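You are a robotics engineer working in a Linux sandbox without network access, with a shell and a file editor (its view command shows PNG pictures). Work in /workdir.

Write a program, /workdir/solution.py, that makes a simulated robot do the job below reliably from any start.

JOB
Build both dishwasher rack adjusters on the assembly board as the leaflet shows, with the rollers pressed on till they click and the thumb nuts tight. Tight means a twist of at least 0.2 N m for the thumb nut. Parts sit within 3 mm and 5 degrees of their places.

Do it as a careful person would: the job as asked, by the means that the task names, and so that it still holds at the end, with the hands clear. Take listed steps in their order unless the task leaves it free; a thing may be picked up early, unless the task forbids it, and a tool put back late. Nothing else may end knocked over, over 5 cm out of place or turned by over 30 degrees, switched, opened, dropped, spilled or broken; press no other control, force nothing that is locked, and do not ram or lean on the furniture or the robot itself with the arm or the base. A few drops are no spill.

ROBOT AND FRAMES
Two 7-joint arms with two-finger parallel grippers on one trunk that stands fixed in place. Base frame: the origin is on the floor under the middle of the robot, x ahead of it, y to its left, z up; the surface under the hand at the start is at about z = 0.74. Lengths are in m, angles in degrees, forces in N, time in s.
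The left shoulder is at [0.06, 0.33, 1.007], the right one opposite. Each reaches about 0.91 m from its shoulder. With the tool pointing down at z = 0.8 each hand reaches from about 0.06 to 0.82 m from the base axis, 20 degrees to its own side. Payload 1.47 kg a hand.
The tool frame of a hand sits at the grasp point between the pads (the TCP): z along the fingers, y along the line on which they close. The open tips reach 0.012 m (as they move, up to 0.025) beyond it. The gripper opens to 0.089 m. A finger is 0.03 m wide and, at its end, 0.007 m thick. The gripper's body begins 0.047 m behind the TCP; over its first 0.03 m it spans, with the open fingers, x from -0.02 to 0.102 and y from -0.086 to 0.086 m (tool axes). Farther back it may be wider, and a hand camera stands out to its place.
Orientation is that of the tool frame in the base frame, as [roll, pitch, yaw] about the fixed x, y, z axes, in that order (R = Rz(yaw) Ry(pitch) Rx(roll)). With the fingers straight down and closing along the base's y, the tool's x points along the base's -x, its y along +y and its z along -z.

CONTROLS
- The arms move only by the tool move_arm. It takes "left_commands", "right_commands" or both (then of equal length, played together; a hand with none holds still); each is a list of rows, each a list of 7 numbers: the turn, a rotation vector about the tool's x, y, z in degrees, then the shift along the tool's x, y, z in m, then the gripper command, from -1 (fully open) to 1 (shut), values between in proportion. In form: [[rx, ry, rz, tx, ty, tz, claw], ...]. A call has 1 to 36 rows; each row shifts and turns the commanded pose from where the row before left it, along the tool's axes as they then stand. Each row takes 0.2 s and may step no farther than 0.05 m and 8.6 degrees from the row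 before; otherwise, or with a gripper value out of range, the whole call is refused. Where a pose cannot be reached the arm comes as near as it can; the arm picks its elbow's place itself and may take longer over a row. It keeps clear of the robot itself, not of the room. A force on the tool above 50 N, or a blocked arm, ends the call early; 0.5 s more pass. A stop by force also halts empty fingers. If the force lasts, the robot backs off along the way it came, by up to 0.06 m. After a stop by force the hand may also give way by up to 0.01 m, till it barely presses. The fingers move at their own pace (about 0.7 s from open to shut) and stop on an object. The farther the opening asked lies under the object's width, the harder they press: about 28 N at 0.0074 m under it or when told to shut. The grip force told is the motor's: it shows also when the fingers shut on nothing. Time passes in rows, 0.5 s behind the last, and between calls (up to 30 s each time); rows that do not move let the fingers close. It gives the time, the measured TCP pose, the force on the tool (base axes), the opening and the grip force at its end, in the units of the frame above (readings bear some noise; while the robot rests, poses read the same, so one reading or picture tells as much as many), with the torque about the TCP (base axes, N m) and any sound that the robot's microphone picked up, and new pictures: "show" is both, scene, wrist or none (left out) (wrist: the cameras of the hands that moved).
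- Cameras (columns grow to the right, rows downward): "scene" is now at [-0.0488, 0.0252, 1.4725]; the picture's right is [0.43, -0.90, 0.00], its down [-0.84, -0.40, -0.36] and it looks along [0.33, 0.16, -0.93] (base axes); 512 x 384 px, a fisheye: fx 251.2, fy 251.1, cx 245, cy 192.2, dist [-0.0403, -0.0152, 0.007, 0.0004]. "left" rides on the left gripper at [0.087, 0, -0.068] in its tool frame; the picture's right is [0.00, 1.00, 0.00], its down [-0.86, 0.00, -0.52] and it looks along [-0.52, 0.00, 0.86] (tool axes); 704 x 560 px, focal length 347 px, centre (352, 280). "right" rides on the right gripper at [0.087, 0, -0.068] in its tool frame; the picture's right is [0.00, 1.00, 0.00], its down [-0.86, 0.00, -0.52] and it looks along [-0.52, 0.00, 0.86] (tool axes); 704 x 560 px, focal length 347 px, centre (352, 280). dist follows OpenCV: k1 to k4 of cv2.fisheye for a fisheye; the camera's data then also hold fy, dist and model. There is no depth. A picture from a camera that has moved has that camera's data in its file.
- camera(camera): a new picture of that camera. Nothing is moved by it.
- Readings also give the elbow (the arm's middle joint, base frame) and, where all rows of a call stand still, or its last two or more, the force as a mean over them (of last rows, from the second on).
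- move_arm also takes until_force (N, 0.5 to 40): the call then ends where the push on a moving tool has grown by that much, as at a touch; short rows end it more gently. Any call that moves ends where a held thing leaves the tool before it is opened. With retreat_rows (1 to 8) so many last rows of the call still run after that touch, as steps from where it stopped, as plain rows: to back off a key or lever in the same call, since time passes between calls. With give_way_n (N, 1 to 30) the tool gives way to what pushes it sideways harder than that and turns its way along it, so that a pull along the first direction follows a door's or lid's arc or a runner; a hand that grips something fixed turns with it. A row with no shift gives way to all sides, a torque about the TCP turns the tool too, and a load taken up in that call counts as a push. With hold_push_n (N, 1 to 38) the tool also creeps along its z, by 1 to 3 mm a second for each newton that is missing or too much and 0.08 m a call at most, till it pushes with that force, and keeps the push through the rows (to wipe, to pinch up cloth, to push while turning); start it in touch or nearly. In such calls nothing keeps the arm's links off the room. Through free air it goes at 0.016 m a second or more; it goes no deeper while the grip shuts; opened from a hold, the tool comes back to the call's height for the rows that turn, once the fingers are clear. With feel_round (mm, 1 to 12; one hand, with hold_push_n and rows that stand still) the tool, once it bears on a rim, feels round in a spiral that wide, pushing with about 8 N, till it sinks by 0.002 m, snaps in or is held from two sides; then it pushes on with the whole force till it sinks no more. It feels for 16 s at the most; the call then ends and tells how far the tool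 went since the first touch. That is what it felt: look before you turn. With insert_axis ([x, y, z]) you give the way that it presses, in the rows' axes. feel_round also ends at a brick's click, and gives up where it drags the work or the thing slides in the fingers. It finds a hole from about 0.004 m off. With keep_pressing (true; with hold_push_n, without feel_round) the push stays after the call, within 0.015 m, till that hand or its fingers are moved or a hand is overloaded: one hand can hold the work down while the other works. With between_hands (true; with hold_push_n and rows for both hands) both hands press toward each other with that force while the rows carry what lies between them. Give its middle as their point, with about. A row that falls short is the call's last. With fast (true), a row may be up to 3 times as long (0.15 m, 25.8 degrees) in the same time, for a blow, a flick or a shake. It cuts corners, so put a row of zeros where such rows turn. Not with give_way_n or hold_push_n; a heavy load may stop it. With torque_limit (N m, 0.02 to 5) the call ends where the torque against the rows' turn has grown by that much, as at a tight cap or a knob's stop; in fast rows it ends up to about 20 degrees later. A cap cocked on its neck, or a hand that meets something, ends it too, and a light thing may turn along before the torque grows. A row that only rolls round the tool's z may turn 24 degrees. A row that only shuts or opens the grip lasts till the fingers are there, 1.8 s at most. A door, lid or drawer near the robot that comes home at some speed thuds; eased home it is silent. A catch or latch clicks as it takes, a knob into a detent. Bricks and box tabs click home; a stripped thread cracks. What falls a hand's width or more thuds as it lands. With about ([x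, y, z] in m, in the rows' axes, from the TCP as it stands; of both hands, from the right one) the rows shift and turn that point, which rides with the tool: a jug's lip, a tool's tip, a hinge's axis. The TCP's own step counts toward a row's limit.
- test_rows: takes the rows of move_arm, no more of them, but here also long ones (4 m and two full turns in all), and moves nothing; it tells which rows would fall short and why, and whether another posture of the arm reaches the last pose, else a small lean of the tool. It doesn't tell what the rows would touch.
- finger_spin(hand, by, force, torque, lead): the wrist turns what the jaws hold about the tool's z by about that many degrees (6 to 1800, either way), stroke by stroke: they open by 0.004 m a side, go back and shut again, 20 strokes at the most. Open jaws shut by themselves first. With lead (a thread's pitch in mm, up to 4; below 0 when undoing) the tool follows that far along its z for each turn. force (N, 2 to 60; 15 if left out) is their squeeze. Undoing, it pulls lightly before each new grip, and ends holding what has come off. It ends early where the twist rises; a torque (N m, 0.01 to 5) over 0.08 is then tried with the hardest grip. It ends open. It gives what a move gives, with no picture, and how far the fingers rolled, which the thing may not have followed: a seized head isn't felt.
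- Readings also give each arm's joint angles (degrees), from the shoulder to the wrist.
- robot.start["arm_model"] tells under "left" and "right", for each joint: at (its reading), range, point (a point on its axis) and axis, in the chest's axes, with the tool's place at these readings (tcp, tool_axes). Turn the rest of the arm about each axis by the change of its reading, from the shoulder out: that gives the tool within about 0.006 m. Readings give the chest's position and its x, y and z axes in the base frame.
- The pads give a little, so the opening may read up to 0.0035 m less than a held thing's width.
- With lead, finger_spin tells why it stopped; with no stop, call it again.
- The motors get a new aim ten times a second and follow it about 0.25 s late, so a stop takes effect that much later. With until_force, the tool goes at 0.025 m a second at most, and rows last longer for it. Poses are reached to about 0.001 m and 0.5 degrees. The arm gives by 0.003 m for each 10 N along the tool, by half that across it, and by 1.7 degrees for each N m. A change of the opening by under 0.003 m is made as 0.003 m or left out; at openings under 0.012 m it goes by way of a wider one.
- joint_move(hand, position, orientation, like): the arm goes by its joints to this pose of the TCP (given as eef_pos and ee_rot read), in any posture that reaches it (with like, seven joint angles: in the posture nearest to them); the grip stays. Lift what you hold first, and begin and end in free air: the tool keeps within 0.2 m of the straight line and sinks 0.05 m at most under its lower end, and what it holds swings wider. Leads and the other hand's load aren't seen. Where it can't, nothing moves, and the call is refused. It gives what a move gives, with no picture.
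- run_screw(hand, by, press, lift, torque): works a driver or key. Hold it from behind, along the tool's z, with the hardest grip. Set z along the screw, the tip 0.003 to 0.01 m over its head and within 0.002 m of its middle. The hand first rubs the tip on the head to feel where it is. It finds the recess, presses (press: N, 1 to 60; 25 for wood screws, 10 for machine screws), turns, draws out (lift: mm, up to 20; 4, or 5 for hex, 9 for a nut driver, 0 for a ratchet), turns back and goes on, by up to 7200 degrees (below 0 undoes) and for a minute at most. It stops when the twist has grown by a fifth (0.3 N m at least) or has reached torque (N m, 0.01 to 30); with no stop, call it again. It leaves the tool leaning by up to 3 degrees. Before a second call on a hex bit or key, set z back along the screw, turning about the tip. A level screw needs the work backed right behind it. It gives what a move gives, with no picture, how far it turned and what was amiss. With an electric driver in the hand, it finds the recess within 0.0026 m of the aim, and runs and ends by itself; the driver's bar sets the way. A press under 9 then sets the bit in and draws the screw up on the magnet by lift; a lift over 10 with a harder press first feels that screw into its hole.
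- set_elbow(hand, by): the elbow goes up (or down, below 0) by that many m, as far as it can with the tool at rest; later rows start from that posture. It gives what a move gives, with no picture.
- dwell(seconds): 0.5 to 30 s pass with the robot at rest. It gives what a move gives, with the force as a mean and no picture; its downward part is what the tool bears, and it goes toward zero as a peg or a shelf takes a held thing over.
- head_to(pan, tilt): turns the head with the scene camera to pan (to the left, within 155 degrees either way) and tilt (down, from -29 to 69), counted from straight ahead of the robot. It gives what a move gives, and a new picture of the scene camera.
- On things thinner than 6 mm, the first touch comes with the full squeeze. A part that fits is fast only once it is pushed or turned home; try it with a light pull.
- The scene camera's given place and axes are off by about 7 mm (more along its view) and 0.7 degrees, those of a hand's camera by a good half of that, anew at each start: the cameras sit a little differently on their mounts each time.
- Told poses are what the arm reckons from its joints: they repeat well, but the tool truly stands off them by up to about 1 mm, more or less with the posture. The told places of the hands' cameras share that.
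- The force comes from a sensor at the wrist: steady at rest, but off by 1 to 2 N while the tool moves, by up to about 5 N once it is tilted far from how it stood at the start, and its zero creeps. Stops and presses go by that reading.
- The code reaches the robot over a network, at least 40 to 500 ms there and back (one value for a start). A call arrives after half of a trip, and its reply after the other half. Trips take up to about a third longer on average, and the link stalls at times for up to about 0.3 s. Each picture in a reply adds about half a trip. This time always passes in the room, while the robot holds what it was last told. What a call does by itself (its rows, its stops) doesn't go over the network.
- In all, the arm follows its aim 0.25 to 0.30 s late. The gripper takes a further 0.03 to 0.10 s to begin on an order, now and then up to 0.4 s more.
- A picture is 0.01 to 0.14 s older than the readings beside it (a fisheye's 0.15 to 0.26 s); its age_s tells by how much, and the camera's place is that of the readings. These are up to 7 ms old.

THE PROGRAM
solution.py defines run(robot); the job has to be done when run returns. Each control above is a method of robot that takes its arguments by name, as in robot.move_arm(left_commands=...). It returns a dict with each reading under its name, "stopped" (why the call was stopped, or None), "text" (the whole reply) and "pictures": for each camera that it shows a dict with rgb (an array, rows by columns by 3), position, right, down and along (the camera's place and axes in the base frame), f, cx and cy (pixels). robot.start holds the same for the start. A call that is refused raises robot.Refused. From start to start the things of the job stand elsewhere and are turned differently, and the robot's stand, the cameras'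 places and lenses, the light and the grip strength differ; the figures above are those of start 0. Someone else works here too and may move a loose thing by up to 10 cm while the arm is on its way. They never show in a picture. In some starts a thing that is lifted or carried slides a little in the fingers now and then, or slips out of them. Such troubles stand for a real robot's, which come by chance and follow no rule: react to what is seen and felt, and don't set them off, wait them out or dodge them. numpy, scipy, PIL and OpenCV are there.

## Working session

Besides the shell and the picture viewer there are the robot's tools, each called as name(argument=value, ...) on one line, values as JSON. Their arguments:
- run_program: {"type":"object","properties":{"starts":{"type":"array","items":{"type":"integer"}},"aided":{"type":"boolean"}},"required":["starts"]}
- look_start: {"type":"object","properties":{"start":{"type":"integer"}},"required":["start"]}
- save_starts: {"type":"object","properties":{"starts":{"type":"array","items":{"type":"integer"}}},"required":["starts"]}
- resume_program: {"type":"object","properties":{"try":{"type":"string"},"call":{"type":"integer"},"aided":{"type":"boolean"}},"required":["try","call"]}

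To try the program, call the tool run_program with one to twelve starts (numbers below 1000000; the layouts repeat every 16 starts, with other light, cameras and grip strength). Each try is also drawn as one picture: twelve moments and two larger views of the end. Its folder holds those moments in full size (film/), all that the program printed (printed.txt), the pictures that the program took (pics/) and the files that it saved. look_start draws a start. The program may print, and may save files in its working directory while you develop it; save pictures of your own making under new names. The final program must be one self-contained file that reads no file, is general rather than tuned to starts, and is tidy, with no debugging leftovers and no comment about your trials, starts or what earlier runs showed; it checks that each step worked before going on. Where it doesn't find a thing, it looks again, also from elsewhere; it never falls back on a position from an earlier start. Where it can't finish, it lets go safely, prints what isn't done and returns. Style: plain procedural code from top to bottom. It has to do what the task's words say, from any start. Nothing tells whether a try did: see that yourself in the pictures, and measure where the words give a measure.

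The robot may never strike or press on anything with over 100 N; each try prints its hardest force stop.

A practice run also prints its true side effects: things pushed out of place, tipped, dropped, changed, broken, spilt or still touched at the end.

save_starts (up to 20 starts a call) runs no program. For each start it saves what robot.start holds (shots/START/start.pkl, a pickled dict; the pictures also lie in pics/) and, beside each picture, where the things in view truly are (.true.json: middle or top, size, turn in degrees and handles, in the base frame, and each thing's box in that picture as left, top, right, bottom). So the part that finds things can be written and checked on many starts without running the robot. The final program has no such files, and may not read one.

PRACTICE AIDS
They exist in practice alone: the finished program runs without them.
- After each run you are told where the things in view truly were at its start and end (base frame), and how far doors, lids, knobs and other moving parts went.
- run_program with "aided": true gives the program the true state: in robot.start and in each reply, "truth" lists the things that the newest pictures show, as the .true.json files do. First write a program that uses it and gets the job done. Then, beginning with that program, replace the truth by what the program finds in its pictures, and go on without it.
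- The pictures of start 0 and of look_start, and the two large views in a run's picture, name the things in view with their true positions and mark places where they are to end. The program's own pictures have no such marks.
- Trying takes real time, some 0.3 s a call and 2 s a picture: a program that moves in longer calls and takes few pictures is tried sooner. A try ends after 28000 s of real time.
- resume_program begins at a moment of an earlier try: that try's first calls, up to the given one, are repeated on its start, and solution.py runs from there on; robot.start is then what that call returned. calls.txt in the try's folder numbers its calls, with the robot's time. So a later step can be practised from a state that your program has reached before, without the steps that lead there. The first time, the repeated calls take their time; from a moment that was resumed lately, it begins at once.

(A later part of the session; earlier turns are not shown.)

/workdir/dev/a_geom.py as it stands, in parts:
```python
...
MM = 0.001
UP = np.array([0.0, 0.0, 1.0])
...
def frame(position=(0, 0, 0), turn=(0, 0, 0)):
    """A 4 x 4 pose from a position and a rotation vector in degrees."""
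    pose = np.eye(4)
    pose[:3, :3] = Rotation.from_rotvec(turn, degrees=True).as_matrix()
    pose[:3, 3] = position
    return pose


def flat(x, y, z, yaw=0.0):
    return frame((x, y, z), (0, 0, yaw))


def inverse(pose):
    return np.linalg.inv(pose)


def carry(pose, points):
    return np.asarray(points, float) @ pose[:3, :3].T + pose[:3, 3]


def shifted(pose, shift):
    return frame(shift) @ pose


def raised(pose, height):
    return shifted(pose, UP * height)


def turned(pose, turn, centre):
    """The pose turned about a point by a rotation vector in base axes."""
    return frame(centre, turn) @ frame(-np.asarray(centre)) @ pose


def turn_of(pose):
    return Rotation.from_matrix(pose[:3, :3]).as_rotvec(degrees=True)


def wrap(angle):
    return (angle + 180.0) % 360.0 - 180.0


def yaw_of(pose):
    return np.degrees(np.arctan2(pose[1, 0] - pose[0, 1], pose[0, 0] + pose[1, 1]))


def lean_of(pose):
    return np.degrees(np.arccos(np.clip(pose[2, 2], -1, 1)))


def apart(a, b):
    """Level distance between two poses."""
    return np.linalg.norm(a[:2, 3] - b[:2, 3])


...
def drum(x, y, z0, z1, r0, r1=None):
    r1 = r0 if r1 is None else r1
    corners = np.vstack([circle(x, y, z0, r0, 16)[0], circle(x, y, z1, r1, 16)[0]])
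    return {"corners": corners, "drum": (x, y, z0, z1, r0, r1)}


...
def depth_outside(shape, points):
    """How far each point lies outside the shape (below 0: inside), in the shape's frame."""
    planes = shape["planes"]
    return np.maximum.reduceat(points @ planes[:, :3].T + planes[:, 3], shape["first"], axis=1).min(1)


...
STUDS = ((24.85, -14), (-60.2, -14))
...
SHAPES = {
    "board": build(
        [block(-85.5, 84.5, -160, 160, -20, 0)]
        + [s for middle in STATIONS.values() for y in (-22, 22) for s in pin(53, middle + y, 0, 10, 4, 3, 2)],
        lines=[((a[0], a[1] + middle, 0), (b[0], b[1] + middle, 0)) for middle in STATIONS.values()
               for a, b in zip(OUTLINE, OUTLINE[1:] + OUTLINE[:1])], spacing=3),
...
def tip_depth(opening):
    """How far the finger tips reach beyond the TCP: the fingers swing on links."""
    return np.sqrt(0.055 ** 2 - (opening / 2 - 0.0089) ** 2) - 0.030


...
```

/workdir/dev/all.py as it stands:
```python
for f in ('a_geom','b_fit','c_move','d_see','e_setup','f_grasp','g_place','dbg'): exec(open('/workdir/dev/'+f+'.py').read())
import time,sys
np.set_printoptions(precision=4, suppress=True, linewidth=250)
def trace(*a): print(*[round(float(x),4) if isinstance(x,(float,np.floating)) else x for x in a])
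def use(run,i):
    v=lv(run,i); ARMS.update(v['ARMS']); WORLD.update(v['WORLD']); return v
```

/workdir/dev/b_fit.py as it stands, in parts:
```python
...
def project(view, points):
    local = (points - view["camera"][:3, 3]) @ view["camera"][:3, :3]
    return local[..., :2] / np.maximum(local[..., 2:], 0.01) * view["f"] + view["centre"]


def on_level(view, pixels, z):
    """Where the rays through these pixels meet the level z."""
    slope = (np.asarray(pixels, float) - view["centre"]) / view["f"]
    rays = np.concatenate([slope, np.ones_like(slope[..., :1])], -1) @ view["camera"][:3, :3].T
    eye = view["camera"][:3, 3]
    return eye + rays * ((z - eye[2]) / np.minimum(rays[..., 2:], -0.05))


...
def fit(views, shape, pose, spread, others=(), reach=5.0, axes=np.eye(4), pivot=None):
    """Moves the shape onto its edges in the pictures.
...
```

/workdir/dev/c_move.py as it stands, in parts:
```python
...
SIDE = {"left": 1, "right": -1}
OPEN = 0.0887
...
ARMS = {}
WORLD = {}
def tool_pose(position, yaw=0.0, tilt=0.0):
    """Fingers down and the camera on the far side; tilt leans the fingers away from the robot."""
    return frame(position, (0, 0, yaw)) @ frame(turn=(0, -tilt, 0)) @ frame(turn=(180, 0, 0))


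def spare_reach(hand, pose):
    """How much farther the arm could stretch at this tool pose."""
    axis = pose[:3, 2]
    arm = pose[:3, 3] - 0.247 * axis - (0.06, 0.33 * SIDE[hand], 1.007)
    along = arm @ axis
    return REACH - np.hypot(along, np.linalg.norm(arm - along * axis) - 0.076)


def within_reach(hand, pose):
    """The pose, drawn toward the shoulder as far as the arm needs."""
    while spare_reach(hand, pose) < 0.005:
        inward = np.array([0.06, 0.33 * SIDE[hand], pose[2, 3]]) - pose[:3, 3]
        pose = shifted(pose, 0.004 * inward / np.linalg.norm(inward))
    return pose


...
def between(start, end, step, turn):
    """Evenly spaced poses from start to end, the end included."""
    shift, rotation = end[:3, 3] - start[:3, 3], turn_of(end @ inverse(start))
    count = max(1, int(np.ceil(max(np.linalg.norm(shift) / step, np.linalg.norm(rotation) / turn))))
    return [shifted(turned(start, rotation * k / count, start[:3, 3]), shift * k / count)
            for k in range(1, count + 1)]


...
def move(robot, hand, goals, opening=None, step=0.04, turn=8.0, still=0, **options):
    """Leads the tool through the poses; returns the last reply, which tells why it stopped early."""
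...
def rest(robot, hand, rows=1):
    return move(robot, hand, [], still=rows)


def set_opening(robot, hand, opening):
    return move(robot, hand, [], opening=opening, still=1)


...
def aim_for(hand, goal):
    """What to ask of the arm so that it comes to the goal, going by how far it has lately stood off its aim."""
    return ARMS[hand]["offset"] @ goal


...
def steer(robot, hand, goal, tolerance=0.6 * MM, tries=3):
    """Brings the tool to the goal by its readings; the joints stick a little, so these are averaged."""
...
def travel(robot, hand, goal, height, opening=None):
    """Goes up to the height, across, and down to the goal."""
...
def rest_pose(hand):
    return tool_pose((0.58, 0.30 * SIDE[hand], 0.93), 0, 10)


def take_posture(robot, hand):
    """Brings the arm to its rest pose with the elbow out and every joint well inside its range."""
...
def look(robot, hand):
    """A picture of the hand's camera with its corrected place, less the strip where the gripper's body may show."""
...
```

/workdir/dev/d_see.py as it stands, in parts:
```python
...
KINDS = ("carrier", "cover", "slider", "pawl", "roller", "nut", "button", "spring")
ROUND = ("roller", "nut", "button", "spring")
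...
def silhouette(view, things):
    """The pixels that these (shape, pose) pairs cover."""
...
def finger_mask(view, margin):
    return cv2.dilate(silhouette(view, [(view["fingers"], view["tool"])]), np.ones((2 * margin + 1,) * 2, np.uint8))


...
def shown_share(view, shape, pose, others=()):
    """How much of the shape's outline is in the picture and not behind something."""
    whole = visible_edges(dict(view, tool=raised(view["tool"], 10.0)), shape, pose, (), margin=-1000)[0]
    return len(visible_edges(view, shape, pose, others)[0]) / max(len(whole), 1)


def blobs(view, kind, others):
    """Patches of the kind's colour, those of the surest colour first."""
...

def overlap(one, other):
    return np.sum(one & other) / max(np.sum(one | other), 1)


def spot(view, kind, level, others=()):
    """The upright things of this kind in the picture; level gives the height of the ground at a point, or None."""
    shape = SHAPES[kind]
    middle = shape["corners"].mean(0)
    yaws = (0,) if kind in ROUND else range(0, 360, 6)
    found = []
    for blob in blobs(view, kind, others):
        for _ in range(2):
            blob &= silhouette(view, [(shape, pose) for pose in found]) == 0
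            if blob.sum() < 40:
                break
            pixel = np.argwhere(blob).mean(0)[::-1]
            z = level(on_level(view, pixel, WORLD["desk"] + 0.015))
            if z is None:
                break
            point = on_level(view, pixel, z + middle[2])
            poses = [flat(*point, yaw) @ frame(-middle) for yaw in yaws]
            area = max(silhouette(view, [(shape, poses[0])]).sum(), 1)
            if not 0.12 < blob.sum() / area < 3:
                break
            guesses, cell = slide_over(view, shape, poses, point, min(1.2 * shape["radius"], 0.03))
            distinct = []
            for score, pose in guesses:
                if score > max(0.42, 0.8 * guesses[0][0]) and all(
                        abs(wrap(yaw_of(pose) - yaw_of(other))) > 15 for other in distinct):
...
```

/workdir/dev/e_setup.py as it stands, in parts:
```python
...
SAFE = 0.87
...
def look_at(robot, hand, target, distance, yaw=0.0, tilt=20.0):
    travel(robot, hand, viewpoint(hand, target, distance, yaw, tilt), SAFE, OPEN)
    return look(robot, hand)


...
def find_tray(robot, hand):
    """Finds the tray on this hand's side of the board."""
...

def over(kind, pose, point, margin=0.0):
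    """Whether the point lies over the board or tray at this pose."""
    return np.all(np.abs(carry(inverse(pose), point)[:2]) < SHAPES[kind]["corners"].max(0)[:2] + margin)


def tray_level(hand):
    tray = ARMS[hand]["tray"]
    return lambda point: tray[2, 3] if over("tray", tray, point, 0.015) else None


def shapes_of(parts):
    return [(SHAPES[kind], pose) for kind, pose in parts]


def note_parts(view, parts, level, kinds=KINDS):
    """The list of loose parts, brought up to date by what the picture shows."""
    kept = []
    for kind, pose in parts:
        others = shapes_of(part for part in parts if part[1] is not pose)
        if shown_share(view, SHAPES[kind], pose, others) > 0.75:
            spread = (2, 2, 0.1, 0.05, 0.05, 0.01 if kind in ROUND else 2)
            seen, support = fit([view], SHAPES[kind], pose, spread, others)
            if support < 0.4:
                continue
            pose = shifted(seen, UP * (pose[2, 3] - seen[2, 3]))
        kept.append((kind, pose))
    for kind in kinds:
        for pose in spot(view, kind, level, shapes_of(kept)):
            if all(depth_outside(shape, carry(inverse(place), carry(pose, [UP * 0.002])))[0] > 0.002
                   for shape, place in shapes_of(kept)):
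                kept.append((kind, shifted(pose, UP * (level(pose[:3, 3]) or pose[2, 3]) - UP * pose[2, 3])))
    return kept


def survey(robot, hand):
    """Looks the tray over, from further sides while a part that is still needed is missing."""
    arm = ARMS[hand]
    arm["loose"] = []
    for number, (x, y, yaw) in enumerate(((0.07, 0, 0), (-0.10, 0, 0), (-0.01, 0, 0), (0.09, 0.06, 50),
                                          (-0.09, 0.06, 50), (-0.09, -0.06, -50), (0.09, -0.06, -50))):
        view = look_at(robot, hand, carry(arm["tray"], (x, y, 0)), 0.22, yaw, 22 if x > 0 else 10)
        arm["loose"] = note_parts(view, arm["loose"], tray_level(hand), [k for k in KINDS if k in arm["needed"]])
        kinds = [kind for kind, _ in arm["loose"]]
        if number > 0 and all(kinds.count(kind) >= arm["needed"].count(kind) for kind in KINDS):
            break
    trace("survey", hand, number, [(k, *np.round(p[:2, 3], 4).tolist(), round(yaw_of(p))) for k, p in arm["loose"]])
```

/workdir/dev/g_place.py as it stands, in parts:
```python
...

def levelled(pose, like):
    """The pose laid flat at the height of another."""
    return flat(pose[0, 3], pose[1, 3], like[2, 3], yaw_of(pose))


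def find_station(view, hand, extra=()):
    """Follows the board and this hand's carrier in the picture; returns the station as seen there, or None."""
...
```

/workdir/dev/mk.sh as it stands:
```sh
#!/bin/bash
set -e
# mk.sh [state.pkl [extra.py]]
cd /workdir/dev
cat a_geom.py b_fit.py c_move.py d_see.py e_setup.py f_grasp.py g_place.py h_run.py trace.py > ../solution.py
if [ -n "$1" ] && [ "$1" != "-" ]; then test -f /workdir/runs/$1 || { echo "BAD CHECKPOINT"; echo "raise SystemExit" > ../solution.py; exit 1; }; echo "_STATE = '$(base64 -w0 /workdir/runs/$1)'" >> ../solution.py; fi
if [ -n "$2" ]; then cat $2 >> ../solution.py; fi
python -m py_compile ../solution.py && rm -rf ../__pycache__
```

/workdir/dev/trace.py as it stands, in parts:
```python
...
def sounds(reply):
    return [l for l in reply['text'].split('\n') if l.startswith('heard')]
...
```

```bash
cd /workdir/dev; cat > f_grasp.py <<'E'


# ---------------------------------------------------------------- taking and carrying a part

# Where the pads hold each kind (mm): the point between them, the width there, the heights at which the fingers may
# end, the height over its seat at which the part is let go, and the height at which it meets its pin or channel.
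GRIPS = {
    "carrier": {"at": (28.5, -14), "width": 11, "lows": (12,), "drop": 0, "entry": 10},
    "roller": {"at": (0, 0), "width": 30.2, "lows": (1, 9), "drop": 0, "entry": 12},
    "slider": {"at": (0, -2.3), "width": 18.4, "lows": (7.2,), "drop": 0, "entry": 6},
    "pawl": {"at": (0, 0), "width": 14, "lows": (8.5,), "drop": 6.5, "entry": 14},
    "spring": {"at": (0, 0), "width": 11.6, "lows": (4,), "drop": 11.5, "entry": 18},
    "button": {"at": (0, 0), "width": 15.2, "lows": (5, 9), "drop": 0, "entry": 7},
    "cover": {"at": (-2, 15), "width": 11.6, "lows": (5.5,), "drop": 0, "entry": 16},
    "nut": {"at": (0, 0), "width": 25.8, "lows": (14.5,), "drop": 6.5, "entry": 12},
}
CRAMPED = 9.0


def standing(hand):
    """The board and all that has been built on it, as (kind, pose)."""
    parts = [("board", ARMS[hand]["board"])]
    for arm in ARMS.values():
        parts += [(kind, arm["station"] @ seat) for kind, seat in arm["built"]]
    return parts


def obstacles(hand, but=None):
    """All known things on the desk, as (kind, pose)."""
    return standing(hand) + [part for arm in ARMS.values() for part in [("tray", arm["tray"])] + arm["loose"]
                             if part[1] is not but]


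def columns(parts, near, within=0.06):
    """The solids of these parts that rise above a point near it, each drawn down to the desk, as one shape."""
    planes = [np.array([[0, 0, 1, 1 - WORLD["desk"]]])]
    for shape, pose in shapes_of(parts):
        for solid in shape["solids"]:
            corners = carry(pose, solid["corners"])
            gap = np.maximum(corners.min(0) - near, near - corners.max(0))[:2]
            if gap.max() < within and corners[:, 2].max() > near[2] + 0.2 * MM:
                hull = ConvexHull(np.vstack([corners, corners * (1, 1, 0)]))
                planes.append(np.unique(hull.equations.round(6), axis=0))
    return {"planes": np.vstack(planes), "first": np.cumsum([0] + [len(p) for p in planes[:-1]])}


def finger_points(opening, length=48):
    x, back, out, side = (grid.ravel() for grid in np.meshgrid(
        np.linspace(-15.5, 15.5, 11), (0, 3, 7, 12, 19, 28, 37, 48), (0, 0.5, 1), (-1, 1)))
    thickness = np.interp(back, (0, 36, 37, 48), (7.5, 12.2, 20, 28))
    points = np.stack([x * MM, side * (opening / 2 + out * thickness * MM), tip_depth(opening) - back * MM], 1)
    return points[((back == 0) | (out == 1) | (np.abs(x) > 15)) & (back <= length)]


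def clearance(shape, tool, opening):
    """How far the fingers and the lower side of the gripper's body keep off the shape."""
    body = [(x, y, z) for x, z in ((-0.02, -0.047), (-0.02, -0.062), (-0.03, -0.08)) for y in np.linspace(-0.086, 0.086, 13)]
    return depth_outside(shape, carry(tool, np.vstack([finger_points(opening), body]))).min()


def pinch_pose(point, width, yaw, tilt, rise=2.5 * MM, lead=15.5 * MM):
    """The tool pose at which the pads close on the vertical through this point, their lowest corner at its height.

    That corner stays behind the point by lead, or by less where the tilted tips would gain more than rise till there.
    """
    lead = min(lead, max(rise / np.tan(np.radians(tilt) + 1e-6), 5 * MM))
    pose = tool_pose((0, 0, 0), yaw, tilt)
    return shifted(pose, point - carry(pose, (-0.0155, 0, tip_depth(width))) - carry(flat(0, 0, 0, yaw), (lead, 0, 0)))


def yaw_of_tool(tool):
    return np.degrees(np.arctan2(tool[0, 1], -tool[1, 1]))


def reach_cost(hand, tool):
    spare = min(spare_reach(hand, raised(tool, height)) for height in (0, 0.04))
    if spare < 0.004 or abs(yaw_of_tool(tool)) > 135:
        return np.inf
    return (yaw_of_tool(tool) / 100) ** 2 + max(0, 1 - spare / 0.02)


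def rate_stance(hand, tool, width, around, gaps):
    """The cost of the fingers standing at this pose, the pose, and the best opening that frees the part there."""
    cost = reach_cost(hand, tool)
    if cost == np.inf:
        return cost, tool, width
    shut = clearance(around, tool, width)
    room, opening = max((min(shut, clearance(around, tool, width + 2 * gap), gap + 0.0015), width + 2 * gap)
                        for gap in np.array(gaps) * MM)
    return cost + max(0, 3.5 - room / MM) ** 2 / 4 + CRAMPED * (room < 0), tool, min(opening, OPEN)


def plan_grasp(hand, kind, part, seat):
    """The best way to hold this part so that the arm reaches it and its seat and the fingers have room at both."""
    grip, things = GRIPS[kind], obstacles(hand, part)
    width = grip["width"] * MM
    ends = [(part, columns(things, part[:3, 3], 0.08), (2, 3.5, 5)),
            (raised(seat, grip["drop"] * MM), columns(things, seat[:3, 3], 0.08), (2, 3) if width > 0.0125 else (6,))]
    best = {"cost": np.inf, "cramped": True, "part": part}
    for low, tilt in itertools.product(grip["lows"], (10, 15, 5, 20, 0, 25, 30, 35)):
        cost = abs(tilt - (0 if kind == "nut" else 10)) / 12 + grip["lows"].index(low)
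        if cost >= best["cost"]:
            continue
        stances = []
        for pose, around, gaps in ends:
            point = carry(pose, np.array([*grip["at"], low]) * MM)
            stances.append(min((rate_stance(hand, pinch_pose(point, width, yaw, tilt), width, around, gaps)
                                for yaw in (range(-90, 91, 10) if kind in ROUND else [yaw_of(pose)])),
                               key=lambda rated: rated[0]))
        pick, place = stances
        if cost + pick[0] + place[0] < best["cost"]:
            best.update(cost=cost + pick[0] + place[0], cramped=pick[0] > CRAMPED, low=low,
                        pick=pick[1], open=pick[2], place=place[1], free=place[2])
    trace("plan", kind, best["cost"], best["cramped"], *([best["low"], 180 - lean_of(best["pick"]), yaw_of_tool(best["pick"]), yaw_of_tool(best["place"]), best["open"], best["free"]] if "pick" in best else []))
    return best


def lower(robot, hand, goal, force=3.0, step=0.0012):
    """Goes down to the goal unless something is in the way; returns the height at which it ended or touched."""
    arm = ARMS[hand]
    reply = move(robot, hand, [aim_for(hand, goal)], step=step, until_force=force)
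    height = arm["pose"][2, 3] - goal[2, 3]
    trace("lower", bool(reply["stopped"]), (arm["pose"][:3, 3] - goal[:3, 3]) / MM, arm["force"], sounds(reply))
    if reply["stopped"]:
        rest(robot, hand)
        arm["aim"] = raised(arm["aim"], aim_for(hand, arm["pose"])[2, 3] - arm["aim"][2, 3])
    return height


def lift(robot, hand, height):
    return move(robot, hand, [raised(ARMS[hand]["aim"], height)], step=0.01)


def let_go(robot, hand, opening, height=0.035):
    set_opening(robot, hand, min(opening, OPEN))
    lift(robot, hand, height)


def close_on(robot, hand, pick, opening, height, slack):
    """Comes down from this height and shuts the fingers, unless they are stopped more than slack too high."""
    above = raised(pick, height)
    move(robot, hand, [above], opening=opening, still=2)
    steer(robot, hand, above, 0.8 * MM, 2)
    if lower(robot, hand, pick, step=0.002) > slack:
        return False
    set_opening(robot, hand, 0.0)
    trace("shut", ARMS[hand]["opening"], ARMS[hand]["grip"], ARMS[hand]["force"], ARMS[hand]["joints"])
    return not empty(hand)


def empty(hand):
    return ARMS[hand]["opening"] < 0.005


def holds(hand, kind):
    return -0.004 < ARMS[hand]["opening"] - GRIPS[kind]["width"] * MM < 0.002


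def haul(robot, hand, kind, grip, goal):
    """Carries the part that sits in the hand at this pose to the goal, a little above all that lies on the way."""
    arm = ARMS[hand]
    load = np.vstack([carry(grip, SHAPES[kind]["corners"]), finger_points(arm["opening"], 0)])
    points = np.vstack([carry(pose, shape["points"]) for shape, pose in shapes_of(obstacles(hand))])
    path, height = [], arm["aim"][2, 3]
    for pose in [arm["aim"]] + between(arm["aim"], goal, 0.03, 8):
        spots = carry(pose, load)
        near = np.all((points > spots.min(0) - 0.035) & (points < spots.max(0) + 0.035), axis=1, where=[True, True, False])
        floor = max(points[near, 2].max(initial=0) + 0.012, WORLD["desk"] + 0.042)
        height = max(height, pose[2, 3] + floor - spots[:, 2].min())
        path.append(within_reach(hand, raised(pose, height - pose[2, 3])))
    move(robot, hand, [raised(arm["aim"], min(0.015, path[0][2, 3] - arm["aim"][2, 3]))], step=0.005, still=1)
    for goals in (path, [goal]):
        if not empty(hand):
            move(robot, hand, goals, step=0.03, still=2)
    trace("hauled", kind, arm["opening"], arm["force"])
E
cat > f2_stray.py <<'E'


# ---------------------------------------------------------------- parts that have strayed or tipped over

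STEEP = 70.0
LOOK_ALIKE = {"spring": ("carrier", "roller"), "carrier": ("roller", "spring")}
HANDLES = {"carrier": drum(*STUDS[0], 10, 20, 5.5)["corners"], "cover": SHAPES["cover"]["solids"][1]["corners"],
           "nut": SHAPES["nut"]["solids"][2]["corners"]}


def patches(view, kind, known):
    """The patches of about the size and colour of this kind, as (middle pixel, mask)."""
    shape = SHAPES[kind]
    found = []
    for blob in blobs(view, kind, known):
        pixel = np.argwhere(blob).mean(0)[::-1]
        point = on_level(view, pixel, WORLD["desk"] + 0.015)
        area = max(silhouette(view, [(shape, frame(point - shape["middle"]))]).sum(), 1)
        if 0.25 < blob.sum() / area < 2.2:
            found = [other for other in found if not np.any(other[1] & blob)] + [(pixel, blob)]
    return found


def close_up(view, blob, point, span, known):
    """A small picture round the point with a weight for each pixel: 1 on the patch, -1 off it, 0 where unknown."""
    zoom = 40 * np.linalg.norm(point - view["camera"][:3, 3]) / (span * view["f"])
    shift = 40 - zoom * project(view, point)
    weights = (2.0 * blob - 1) * (1 - finger_mask(view, 4)) * (1 - silhouette(view, known))
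    weights = cv2.warpAffine(weights, np.column_stack([zoom * np.eye(2), shift]), (80, 80))
    return dict(view, f=zoom * view["f"], centre=zoom * view["centre"] + shift, rgb=weights / np.sum(weights[weights > 0]))


def any_pose(views, masks, kind, point, known, others):
    """The pose, however turned, at which a part of this kind best covers the masks, and how well it fits."""
    shape = SHAPES[kind]
    small = [close_up(view, mask, point, 1.7 * np.linalg.norm(shape["corners"] - shape["middle"], axis=1).max(), known)
             for view, mask in zip(views, masks)]

    def cover(pose):
        return np.mean([np.sum(view["rgb"] * silhouette(view, [(shape, pose)])) for view in small])

    middle, random = shape["corners"].mean(0), np.random.default_rng(0)
    poses = [flat(*point, yaw) @ frame(turn=(0, lean, 0)) @ flat(0, 0, 0, spin) @ frame(-middle)
             for lean in np.linspace(0, 180, 9)
             for yaw in np.linspace(0, 360, int(16 * np.sin(np.radians(lean))) + 1, endpoint=False)
             for spin in ((0,) if kind in ROUND else range(0, 360, 15))]
    seeds, results = [], []
    for pose in sorted(poses, key=cover, reverse=True):
        if len(seeds) < 10 and all(np.linalg.norm(turn_of(pose @ inverse(seed))) > 40 for seed in seeds):
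            seeds.append(pose)
    for pose in seeds:
        score = cover(pose)
        for size in np.geomspace(1, 0.1, 300):
            step = random.normal(size=6) * size * (random.random(6) < 0.4)
            trial = shifted(turned(pose, 12 * step[3:], carry(pose, middle)), 3 * MM * step[:3])
            trial_score = cover(trial)
            if trial_score > score:
                pose, score = trial, trial_score
        pose, support = fit(views, shape, pose, (2, 2, 2, 5, 5, 5), others, 4)
        results.append((pose, support + cover(pose)))
        trace("    candidate", support, cover(pose), score, lean_of(pose), carry(pose, middle))
    return max(results, key=lambda result: result[1])


def examine(robot, hand, kind, point, known):
    """Looks at a patch from three sides; returns the pose of the part that it shows, or None."""
    views, pixels, masks = [], [], []
    for yaw, tilt in ((0, 45), (70, 5), (-70, 5)):
        view = look_at(robot, hand, point, 0.17, yaw, tilt)
        near = [(np.linalg.norm(pixel - project(view, point)), pixel, mask) for pixel, mask in patches(view, kind, known)]
        distance, pixel, mask = min(near, key=lambda patch: patch[0], default=(np.inf, None, None))
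        if distance < 0.25 * view["f"]:
            views, pixels, masks = views + [view], pixels + [pixel], masks + [mask]
    if len(views) < 2:
        return None
    levels = [np.array([on_level(view, pixel, WORLD["desk"] + height) for view, pixel in zip(views, pixels)])
              for height in np.arange(0.005, 0.07, 0.001)]
    point = min(levels, key=lambda points: points.var(0).sum()).mean(0)
    pose, score = any_pose(views, masks, kind, point, known, shapes_of(obstacles(hand)))
    trace("examined", kind, len(views), score, point, pose[:3, 3], lean_of(pose), yaw_of(pose))
    return pose if score > 1.0 else None


def hunt(robot, hand, kind, last):
    """Looks for a part that was last known at this pose, from there outward; returns its pose or None."""
    arm = ARMS[hand]
    known = shapes_of(part for part in obstacles(hand) if part[0] in (kind, *LOOK_ALIKE.get(kind, ())))
    places = [carry(arm["board"], (x, y * SIDE[hand], 0)) for x in (-0.14, 0.04) for y in (-0.1, 0.1, 0.3, 0.5)]
    places.sort(key=lambda place: np.linalg.norm(place - last[:3, 3]))
    tried = []
    for place in [last[:3, 3]] + places:
        view = look_at(robot, hand, (*place[:2], WORLD["desk"] + 0.015), 0.24)
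        points = [on_level(view, pixel, WORLD["desk"] + 0.02) for pixel, _ in patches(view, kind, known)]
        for point in sorted(points, key=lambda point: np.linalg.norm(point - last[:3, 3]))[:3]:
            in_range = np.all(np.abs(carry(inverse(arm["board"]), point)[:2] - (-0.05, 0.2 * SIDE[hand])) < (0.22, 0.38))
            if in_range and all(np.linalg.norm(point - other) > 0.02 for other in tried):
                tried.append(point)
                pose = examine(robot, hand, kind, point, known)
                if pose is not None:
                    return likelier_side_up(kind, pose, last)
    return None


def likelier_side_up(kind, pose, last):
    """Of the two poses in which a part that is alike at both ends looks the same, the one to go by."""
    if kind == "slider" and pose[:3, 0] @ last[:3, 0] < 0 or kind in ("roller", "spring") and pose[:3, 2] @ (0.3, 0, 1) < 0:
        return turned(pose, 180 * pose[:3, 1], carry(pose, SHAPES[kind]["middle"]))
    return pose


def heading(kind, pose):
    """The hand's yaw for the usual grip on the part or, if it has tipped, for righting it; None if any will do."""
    lean = lean_of(pose)
    if kind in ROUND and not 35 < lean < 145:
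        return None
    axis = pose[:3, 0 if lean <= 35 else 2 if lean < 145 else 1]
    return np.degrees(np.arctan2(axis[1], axis[0]))


def plan_pinch(hand, kind, part):
    """The best way to get hold of a part however it lies: the cost, the tool's pose and the opening."""
    corners = carry(part, HANDLES.get(kind, SHAPES[kind]["corners"]))
    middle = corners.mean(0)
    bottom = max(corners[:, 2].min(), ground(hand, middle))
    around = columns(obstacles(hand), np.array([*middle[:2], bottom - 0.003]), 0.08)
    wanted, tipped = heading(kind, part), lean_of(part) > 35
    stances = []
    for number, yaw in enumerate(range(-90, 91, 15) if wanted is None else wrap(wanted + np.arange(0, 360, 90))):
        ahead = flat(0, 0, 0, yaw)
        spread = carry(inverse(ahead), corners)
        depth, width, height = np.ptp(spread, axis=0)
        point = carry(ahead, (spread.min(0) + spread.max(0)) / 2 * (1, 1, 0))
        for tilt, low in itertools.product((0, 10, 20, 30), np.arange(MM, height - 3.5 * MM, 2 * MM)):
            tool = pinch_pose(point + UP * (bottom + low), width, yaw, tilt, lead=min(depth / 2 + 2 * MM, 15.5 * MM))
            cost, tool, opening = rate_stance(hand, tool, width, around, (3, 5, 7))
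            cost += 3 * (wanted is not None and number > 0 or tipped and tilt > 0) + tilt / 20 + 6 * (low / height) ** 2
            stances.append((cost + 100 * (width > OPEN - 0.006), tool, opening))
    return min(stances, key=lambda stance: stance[0])


def plan_release(hand, kind, grip):
    """A tool pose that sets the held part on a free place of the tray, better to be taken and as upright as may be."""
    arm = ARMS[hand]
    tilt = 180 - lean_of(arm["aim"])
    upright = (np.degrees(np.arctan2(grip[0, 2], -grip[2, 2])) + 140) % 360 - 140
    if abs(grip[1, 2]) < 0.6 and -35 < upright and (upright < STEEP + 35 or tilt < 6):
        tilt = np.clip(upright, 0, STEEP)
    steep = tilt > 40
    outline = carry(grip, SHAPES[kind]["points"][::2])
    load = np.vstack([carry(grip, SHAPES[kind]["corners"]), finger_points(arm["opening"], 0)])
    choices = []
    for yaw in (0,) if steep else range(-105, 106, 15):
        tool = tool_pose((0, 0, 0), yaw, tilt)
        tool = shifted(tool, -carry(tool @ grip, SHAPES[kind]["middle"]))
        tool = raised(tool, -carry(tool, load)[:, 2].min())
        after = heading(kind, tool @ grip) or 0.0
        for x, y in itertools.product(np.arange(-0.13, 0.131, 0.01), np.arange(-0.09, 0.091, 0.01)):
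            place = shifted(tool, carry(arm["tray"], (x, y, 0)))
            cost = (after / 70) ** 2 + ((x + 0.07) / 0.15) ** 2 + (y / (0.04 if steep else 0.15)) ** 2
            choices.append((cost + reach_cost(hand, place), place))
    around = columns(obstacles(hand), arm["tray"][:3, 3], 0.25)
    best = (np.inf, None)
    for cost, place in sorted(choices, key=lambda choice: choice[0]):
        if cost >= best[0]:
            break
        room = depth_outside(around, carry(place, outline) * (1, 1, 0) + UP * arm["tray"][2, 3]).min()
        cost += max(0, 1 - room / 0.025) ** 2 * 6 + 50 * (room < 0.002)
        if cost < best[0]:
            cost += max(0, 5 - clearance(around, place, arm["opening"] + 0.012) / MM) ** 2
            best = min(best, (cost, place), key=lambda choice: choice[0])
    trace("release", kind, best[0], upright, tilt, yaw_of_tool(best[1]), carry(inverse(arm["tray"]), carry(best[1] @ grip, SHAPES[kind]["middle"])) / MM)
    return best[1]


def lay_down(robot, hand, kind, grip):
    """Sets the held part down on the tray; returns the pose at which it left the hand."""
    arm = ARMS[hand]
    place = plan_release(hand, kind, grip)
    over_place = tool_pose(place[:3, 3] + 0.05 * UP, yaw_of_tool(place), 180 - lean_of(arm["aim"]))
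    haul(robot, hand, kind, grip, over_place)
    if not empty(hand):
        move(robot, hand, [raised(place, 0.05), raised(place, 0.008)], step=0.02, turn=6, still=2)
    if not empty(hand):
        lower(robot, hand, raised(place, -0.008))
    last = arm["pose"] @ grip
    let_go(robot, hand, max(arm["opening"] + 0.012, 0.024), 0.05)
    if lean_of(arm["aim"]) < 140:
        travel(robot, hand, rest_pose(hand), SAFE)
        take_posture(robot, hand)
    return last


def relay(robot, hand, kind, part):
    """Takes a part however it lies and lays it better; returns the pose at which it was last known."""
    cost, pick, opening = plan_pinch(hand, kind, part)
    trace("pinch", kind, cost, 180 - lean_of(pick), yaw_of_tool(pick), opening, pick[:3, 3])
    if cost > 100:
        raise RuntimeError("a %s lies where the %s hand can't take it" % (kind, hand))
    height = carry(part, SHAPES[kind]["corners"])[:, 2].max() - carry(pick, finger_points(opening, 0))[:, 2].min()
    travel(robot, hand, raised(pick, height + 0.02), SAFE, opening)
    if close_on(robot, hand, pick, opening, height + 0.004, 0.005):
        return lay_down(robot, hand, kind, inverse(ARMS[hand]["pose"]) @ part)
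    let_go(robot, hand, opening)
    return part


def missing(hand, kind):
    arm = ARMS[hand]
    return [other for other, _ in arm["loose"]].count(kind) < arm["needed"].count(kind)


def restock(robot, hand, kind, seat, last, part=None):
    """Finds a missing part (unless its pose is given) and rights it till it lies ready to be taken."""
    arm = ARMS[hand]
    for _ in range(10):
        part = hunt(robot, hand, kind, last) if part is None else part
        if part is None:
            find_tray(robot, hand)
            survey(robot, hand)
            return
        level = flat(*part[:2, 3], ground(hand, part[:3, 3]), 0 if kind in ROUND else yaw_of(part))
        if (lean_of(part) < (15 if kind in ROUND else 5) and abs(part[2, 3] - level[2, 3]) < 0.003
                and not plan_grasp(hand, kind, level, arm["station"] @ seat)["cramped"]):
            arm["loose"].append((kind, level))
            return
        last, part = relay(robot, hand, kind, part), None


def fetch(robot, hand, kind, seat):
    """Picks up a part of this kind for this seat; returns the plan with the part's pose in the hand, or None."""
    arm, shape = ARMS[hand], SHAPES[kind]
    plans = [plan_grasp(hand, kind, pose, arm["station"] @ seat) for other, pose in arm["loose"] if other == kind]
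    if not plans:
        return None
    plan = min(plans, key=lambda plan: plan["cost"])
    arm["last"] = plan["part"]
    if not plan["cramped"]:
        travel(robot, hand, raised(plan["pick"], 0.035), SAFE, min(OPEN, plan["open"] + 0.03))
        arm["loose"] = note_parts(look(robot, hand), arm["loose"], hand, ())
    part = min((pose for other, pose in arm["loose"] if other == kind and apart(pose, plan["part"]) < 0.01),
               key=lambda pose: apart(pose, plan["part"]), default=None)
    arm["loose"] = [other for other in arm["loose"] if other[1] is not part]
    if part is None or plan["cramped"]:
        return None
    trace("seen", kind, (part[:3, 3] - plan["part"][:3, 3]) / MM, yaw_of(part) - yaw_of(plan["part"]))
    pick = part @ inverse(plan["part"]) @ plan["pick"]
    height = shape["height"] - plan["low"] * MM + 0.003
    if not (close_on(robot, hand, pick, plan["open"], height, 0.0015) and holds(hand, kind)):
        let_go(robot, hand, plan["open"])
        return None
    view = look(robot, hand)
    guess = shifted(part, view["tool"][:3, 1] * ((view["tool"][:3, 3] - pick[:3, 3]) @ view["tool"][:3, 1]))
    seen, support = fit([view], shape, guess, (1, 1, 0.1, 0.1, 0.1, 0.01 if kind in ROUND else 1.5))
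    trace("gripped", support, (seen[:3, 3] - part[:3, 3]) / MM, turn_of(seen @ inverse(part)))
    return dict(plan, grip=inverse(view["tool"]) @ (seen if support > 0.5 else guess))
E
python - <<'E'
def sub(f,a,b,n=1):
    s=open(f).read(); assert a in s,(f,a); open(f,'w').write(s.replace(a,b,n))
sub('e_setup.py','''def tray_level(hand):
    tray = ARMS[hand]["tray"]
    return lambda point: tray[2, 3] if over("tray", tray, point, 0.015) else None
''','''def ground(hand, point):
    """The height of the board, the tray's floor or the desk at this point."""
    places = [("board", ARMS[hand]["board"])] + [("tray", arm["tray"]) for arm in ARMS.values()]
    return max([WORLD["desk"]] + [pose[2, 3] for kind, pose in places if over(kind, pose, point)])
''')
s=open('e_setup.py').read()
a=s.index('def note_parts'); b=s.index('def survey')
s=s[:a]+'''def note_parts(view, parts, hand, kinds):
    """The list of loose parts, brought up to date by the picture, with any new ones of these kinds on the tray."""
    tray, kept = ARMS[hand]["tray"], []
    for kind, pose in parts:
        others = shapes_of(part for part in parts if part[1] is not pose)
        if shown_share(view, SHAPES[kind], pose, others) > 0.75:
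            spread = (2, 2, 0.1, 0.05, 0.05, 0.01 if kind in ROUND else 2)
            seen, support = fit([view], SHAPES[kind], pose, spread, others)
            if support < 0.4:
                trace("gone", kind, support)
                continue
            pose = levelled(seen, pose)
        kept.append((kind, pose))
    for kind in kinds:
        for pose in spot(view, kind, tray, shapes_of(kept)):
            if all(depth_outside(shape, carry(inverse(place), carry(pose, [UP * 0.002])))[0] > 0.002
                   for shape, place in shapes_of(kept)):
                kept.append((kind, levelled(pose, tray)))
    return kept


'''+s[b:]
s=s.replace('tray_level(hand), [k for k in KINDS if k in arm["needed"]]','hand, [kind for kind in KINDS if kind in arm["needed"]]')
a=s.index('def over('); b=s.index('def ground(')
over=s[a:b]; s=s[:a]+s[b:]
open('e_setup.py','w').write(s)
sub('d_see.py','def overlap(',over+'def overlap(')
sub('d_see.py','''def spot(view, kind, level, others=()):
    """The upright things of this kind in the picture; level gives the height of the ground at a point, or None."""''','''def spot(view, kind, tray, others):
    """The parts of this kind that the picture shows upright on the tray."""''')
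sub('d_see.py','''            pixel = np.argwhere(blob).mean(0)[::-1]
            z = level(on_level(view, pixel, WORLD["desk"] + 0.015))
            if z is None:
                break
            point = on_level(view, pixel, z + middle[2])
''','''            point = on_level(view, np.argwhere(blob).mean(0)[::-1], tray[2, 3] + middle[2])
            if not over("tray", tray, point, 0.015):
                break
''')
sub('a_geom.py','''def lean_of(''','''def levelled(pose, like):
    """The pose laid flat at the height of another."""
    return flat(pose[0, 3], pose[1, 3], like[2, 3], yaw_of(pose))


def lean_of(''')
sub('mk.sh','f_grasp.py','f_grasp.py f2_stray.py')
sub('all.py',"'f_grasp',","'f_grasp','f2_stray',")
E
```

```text
(no output)
```

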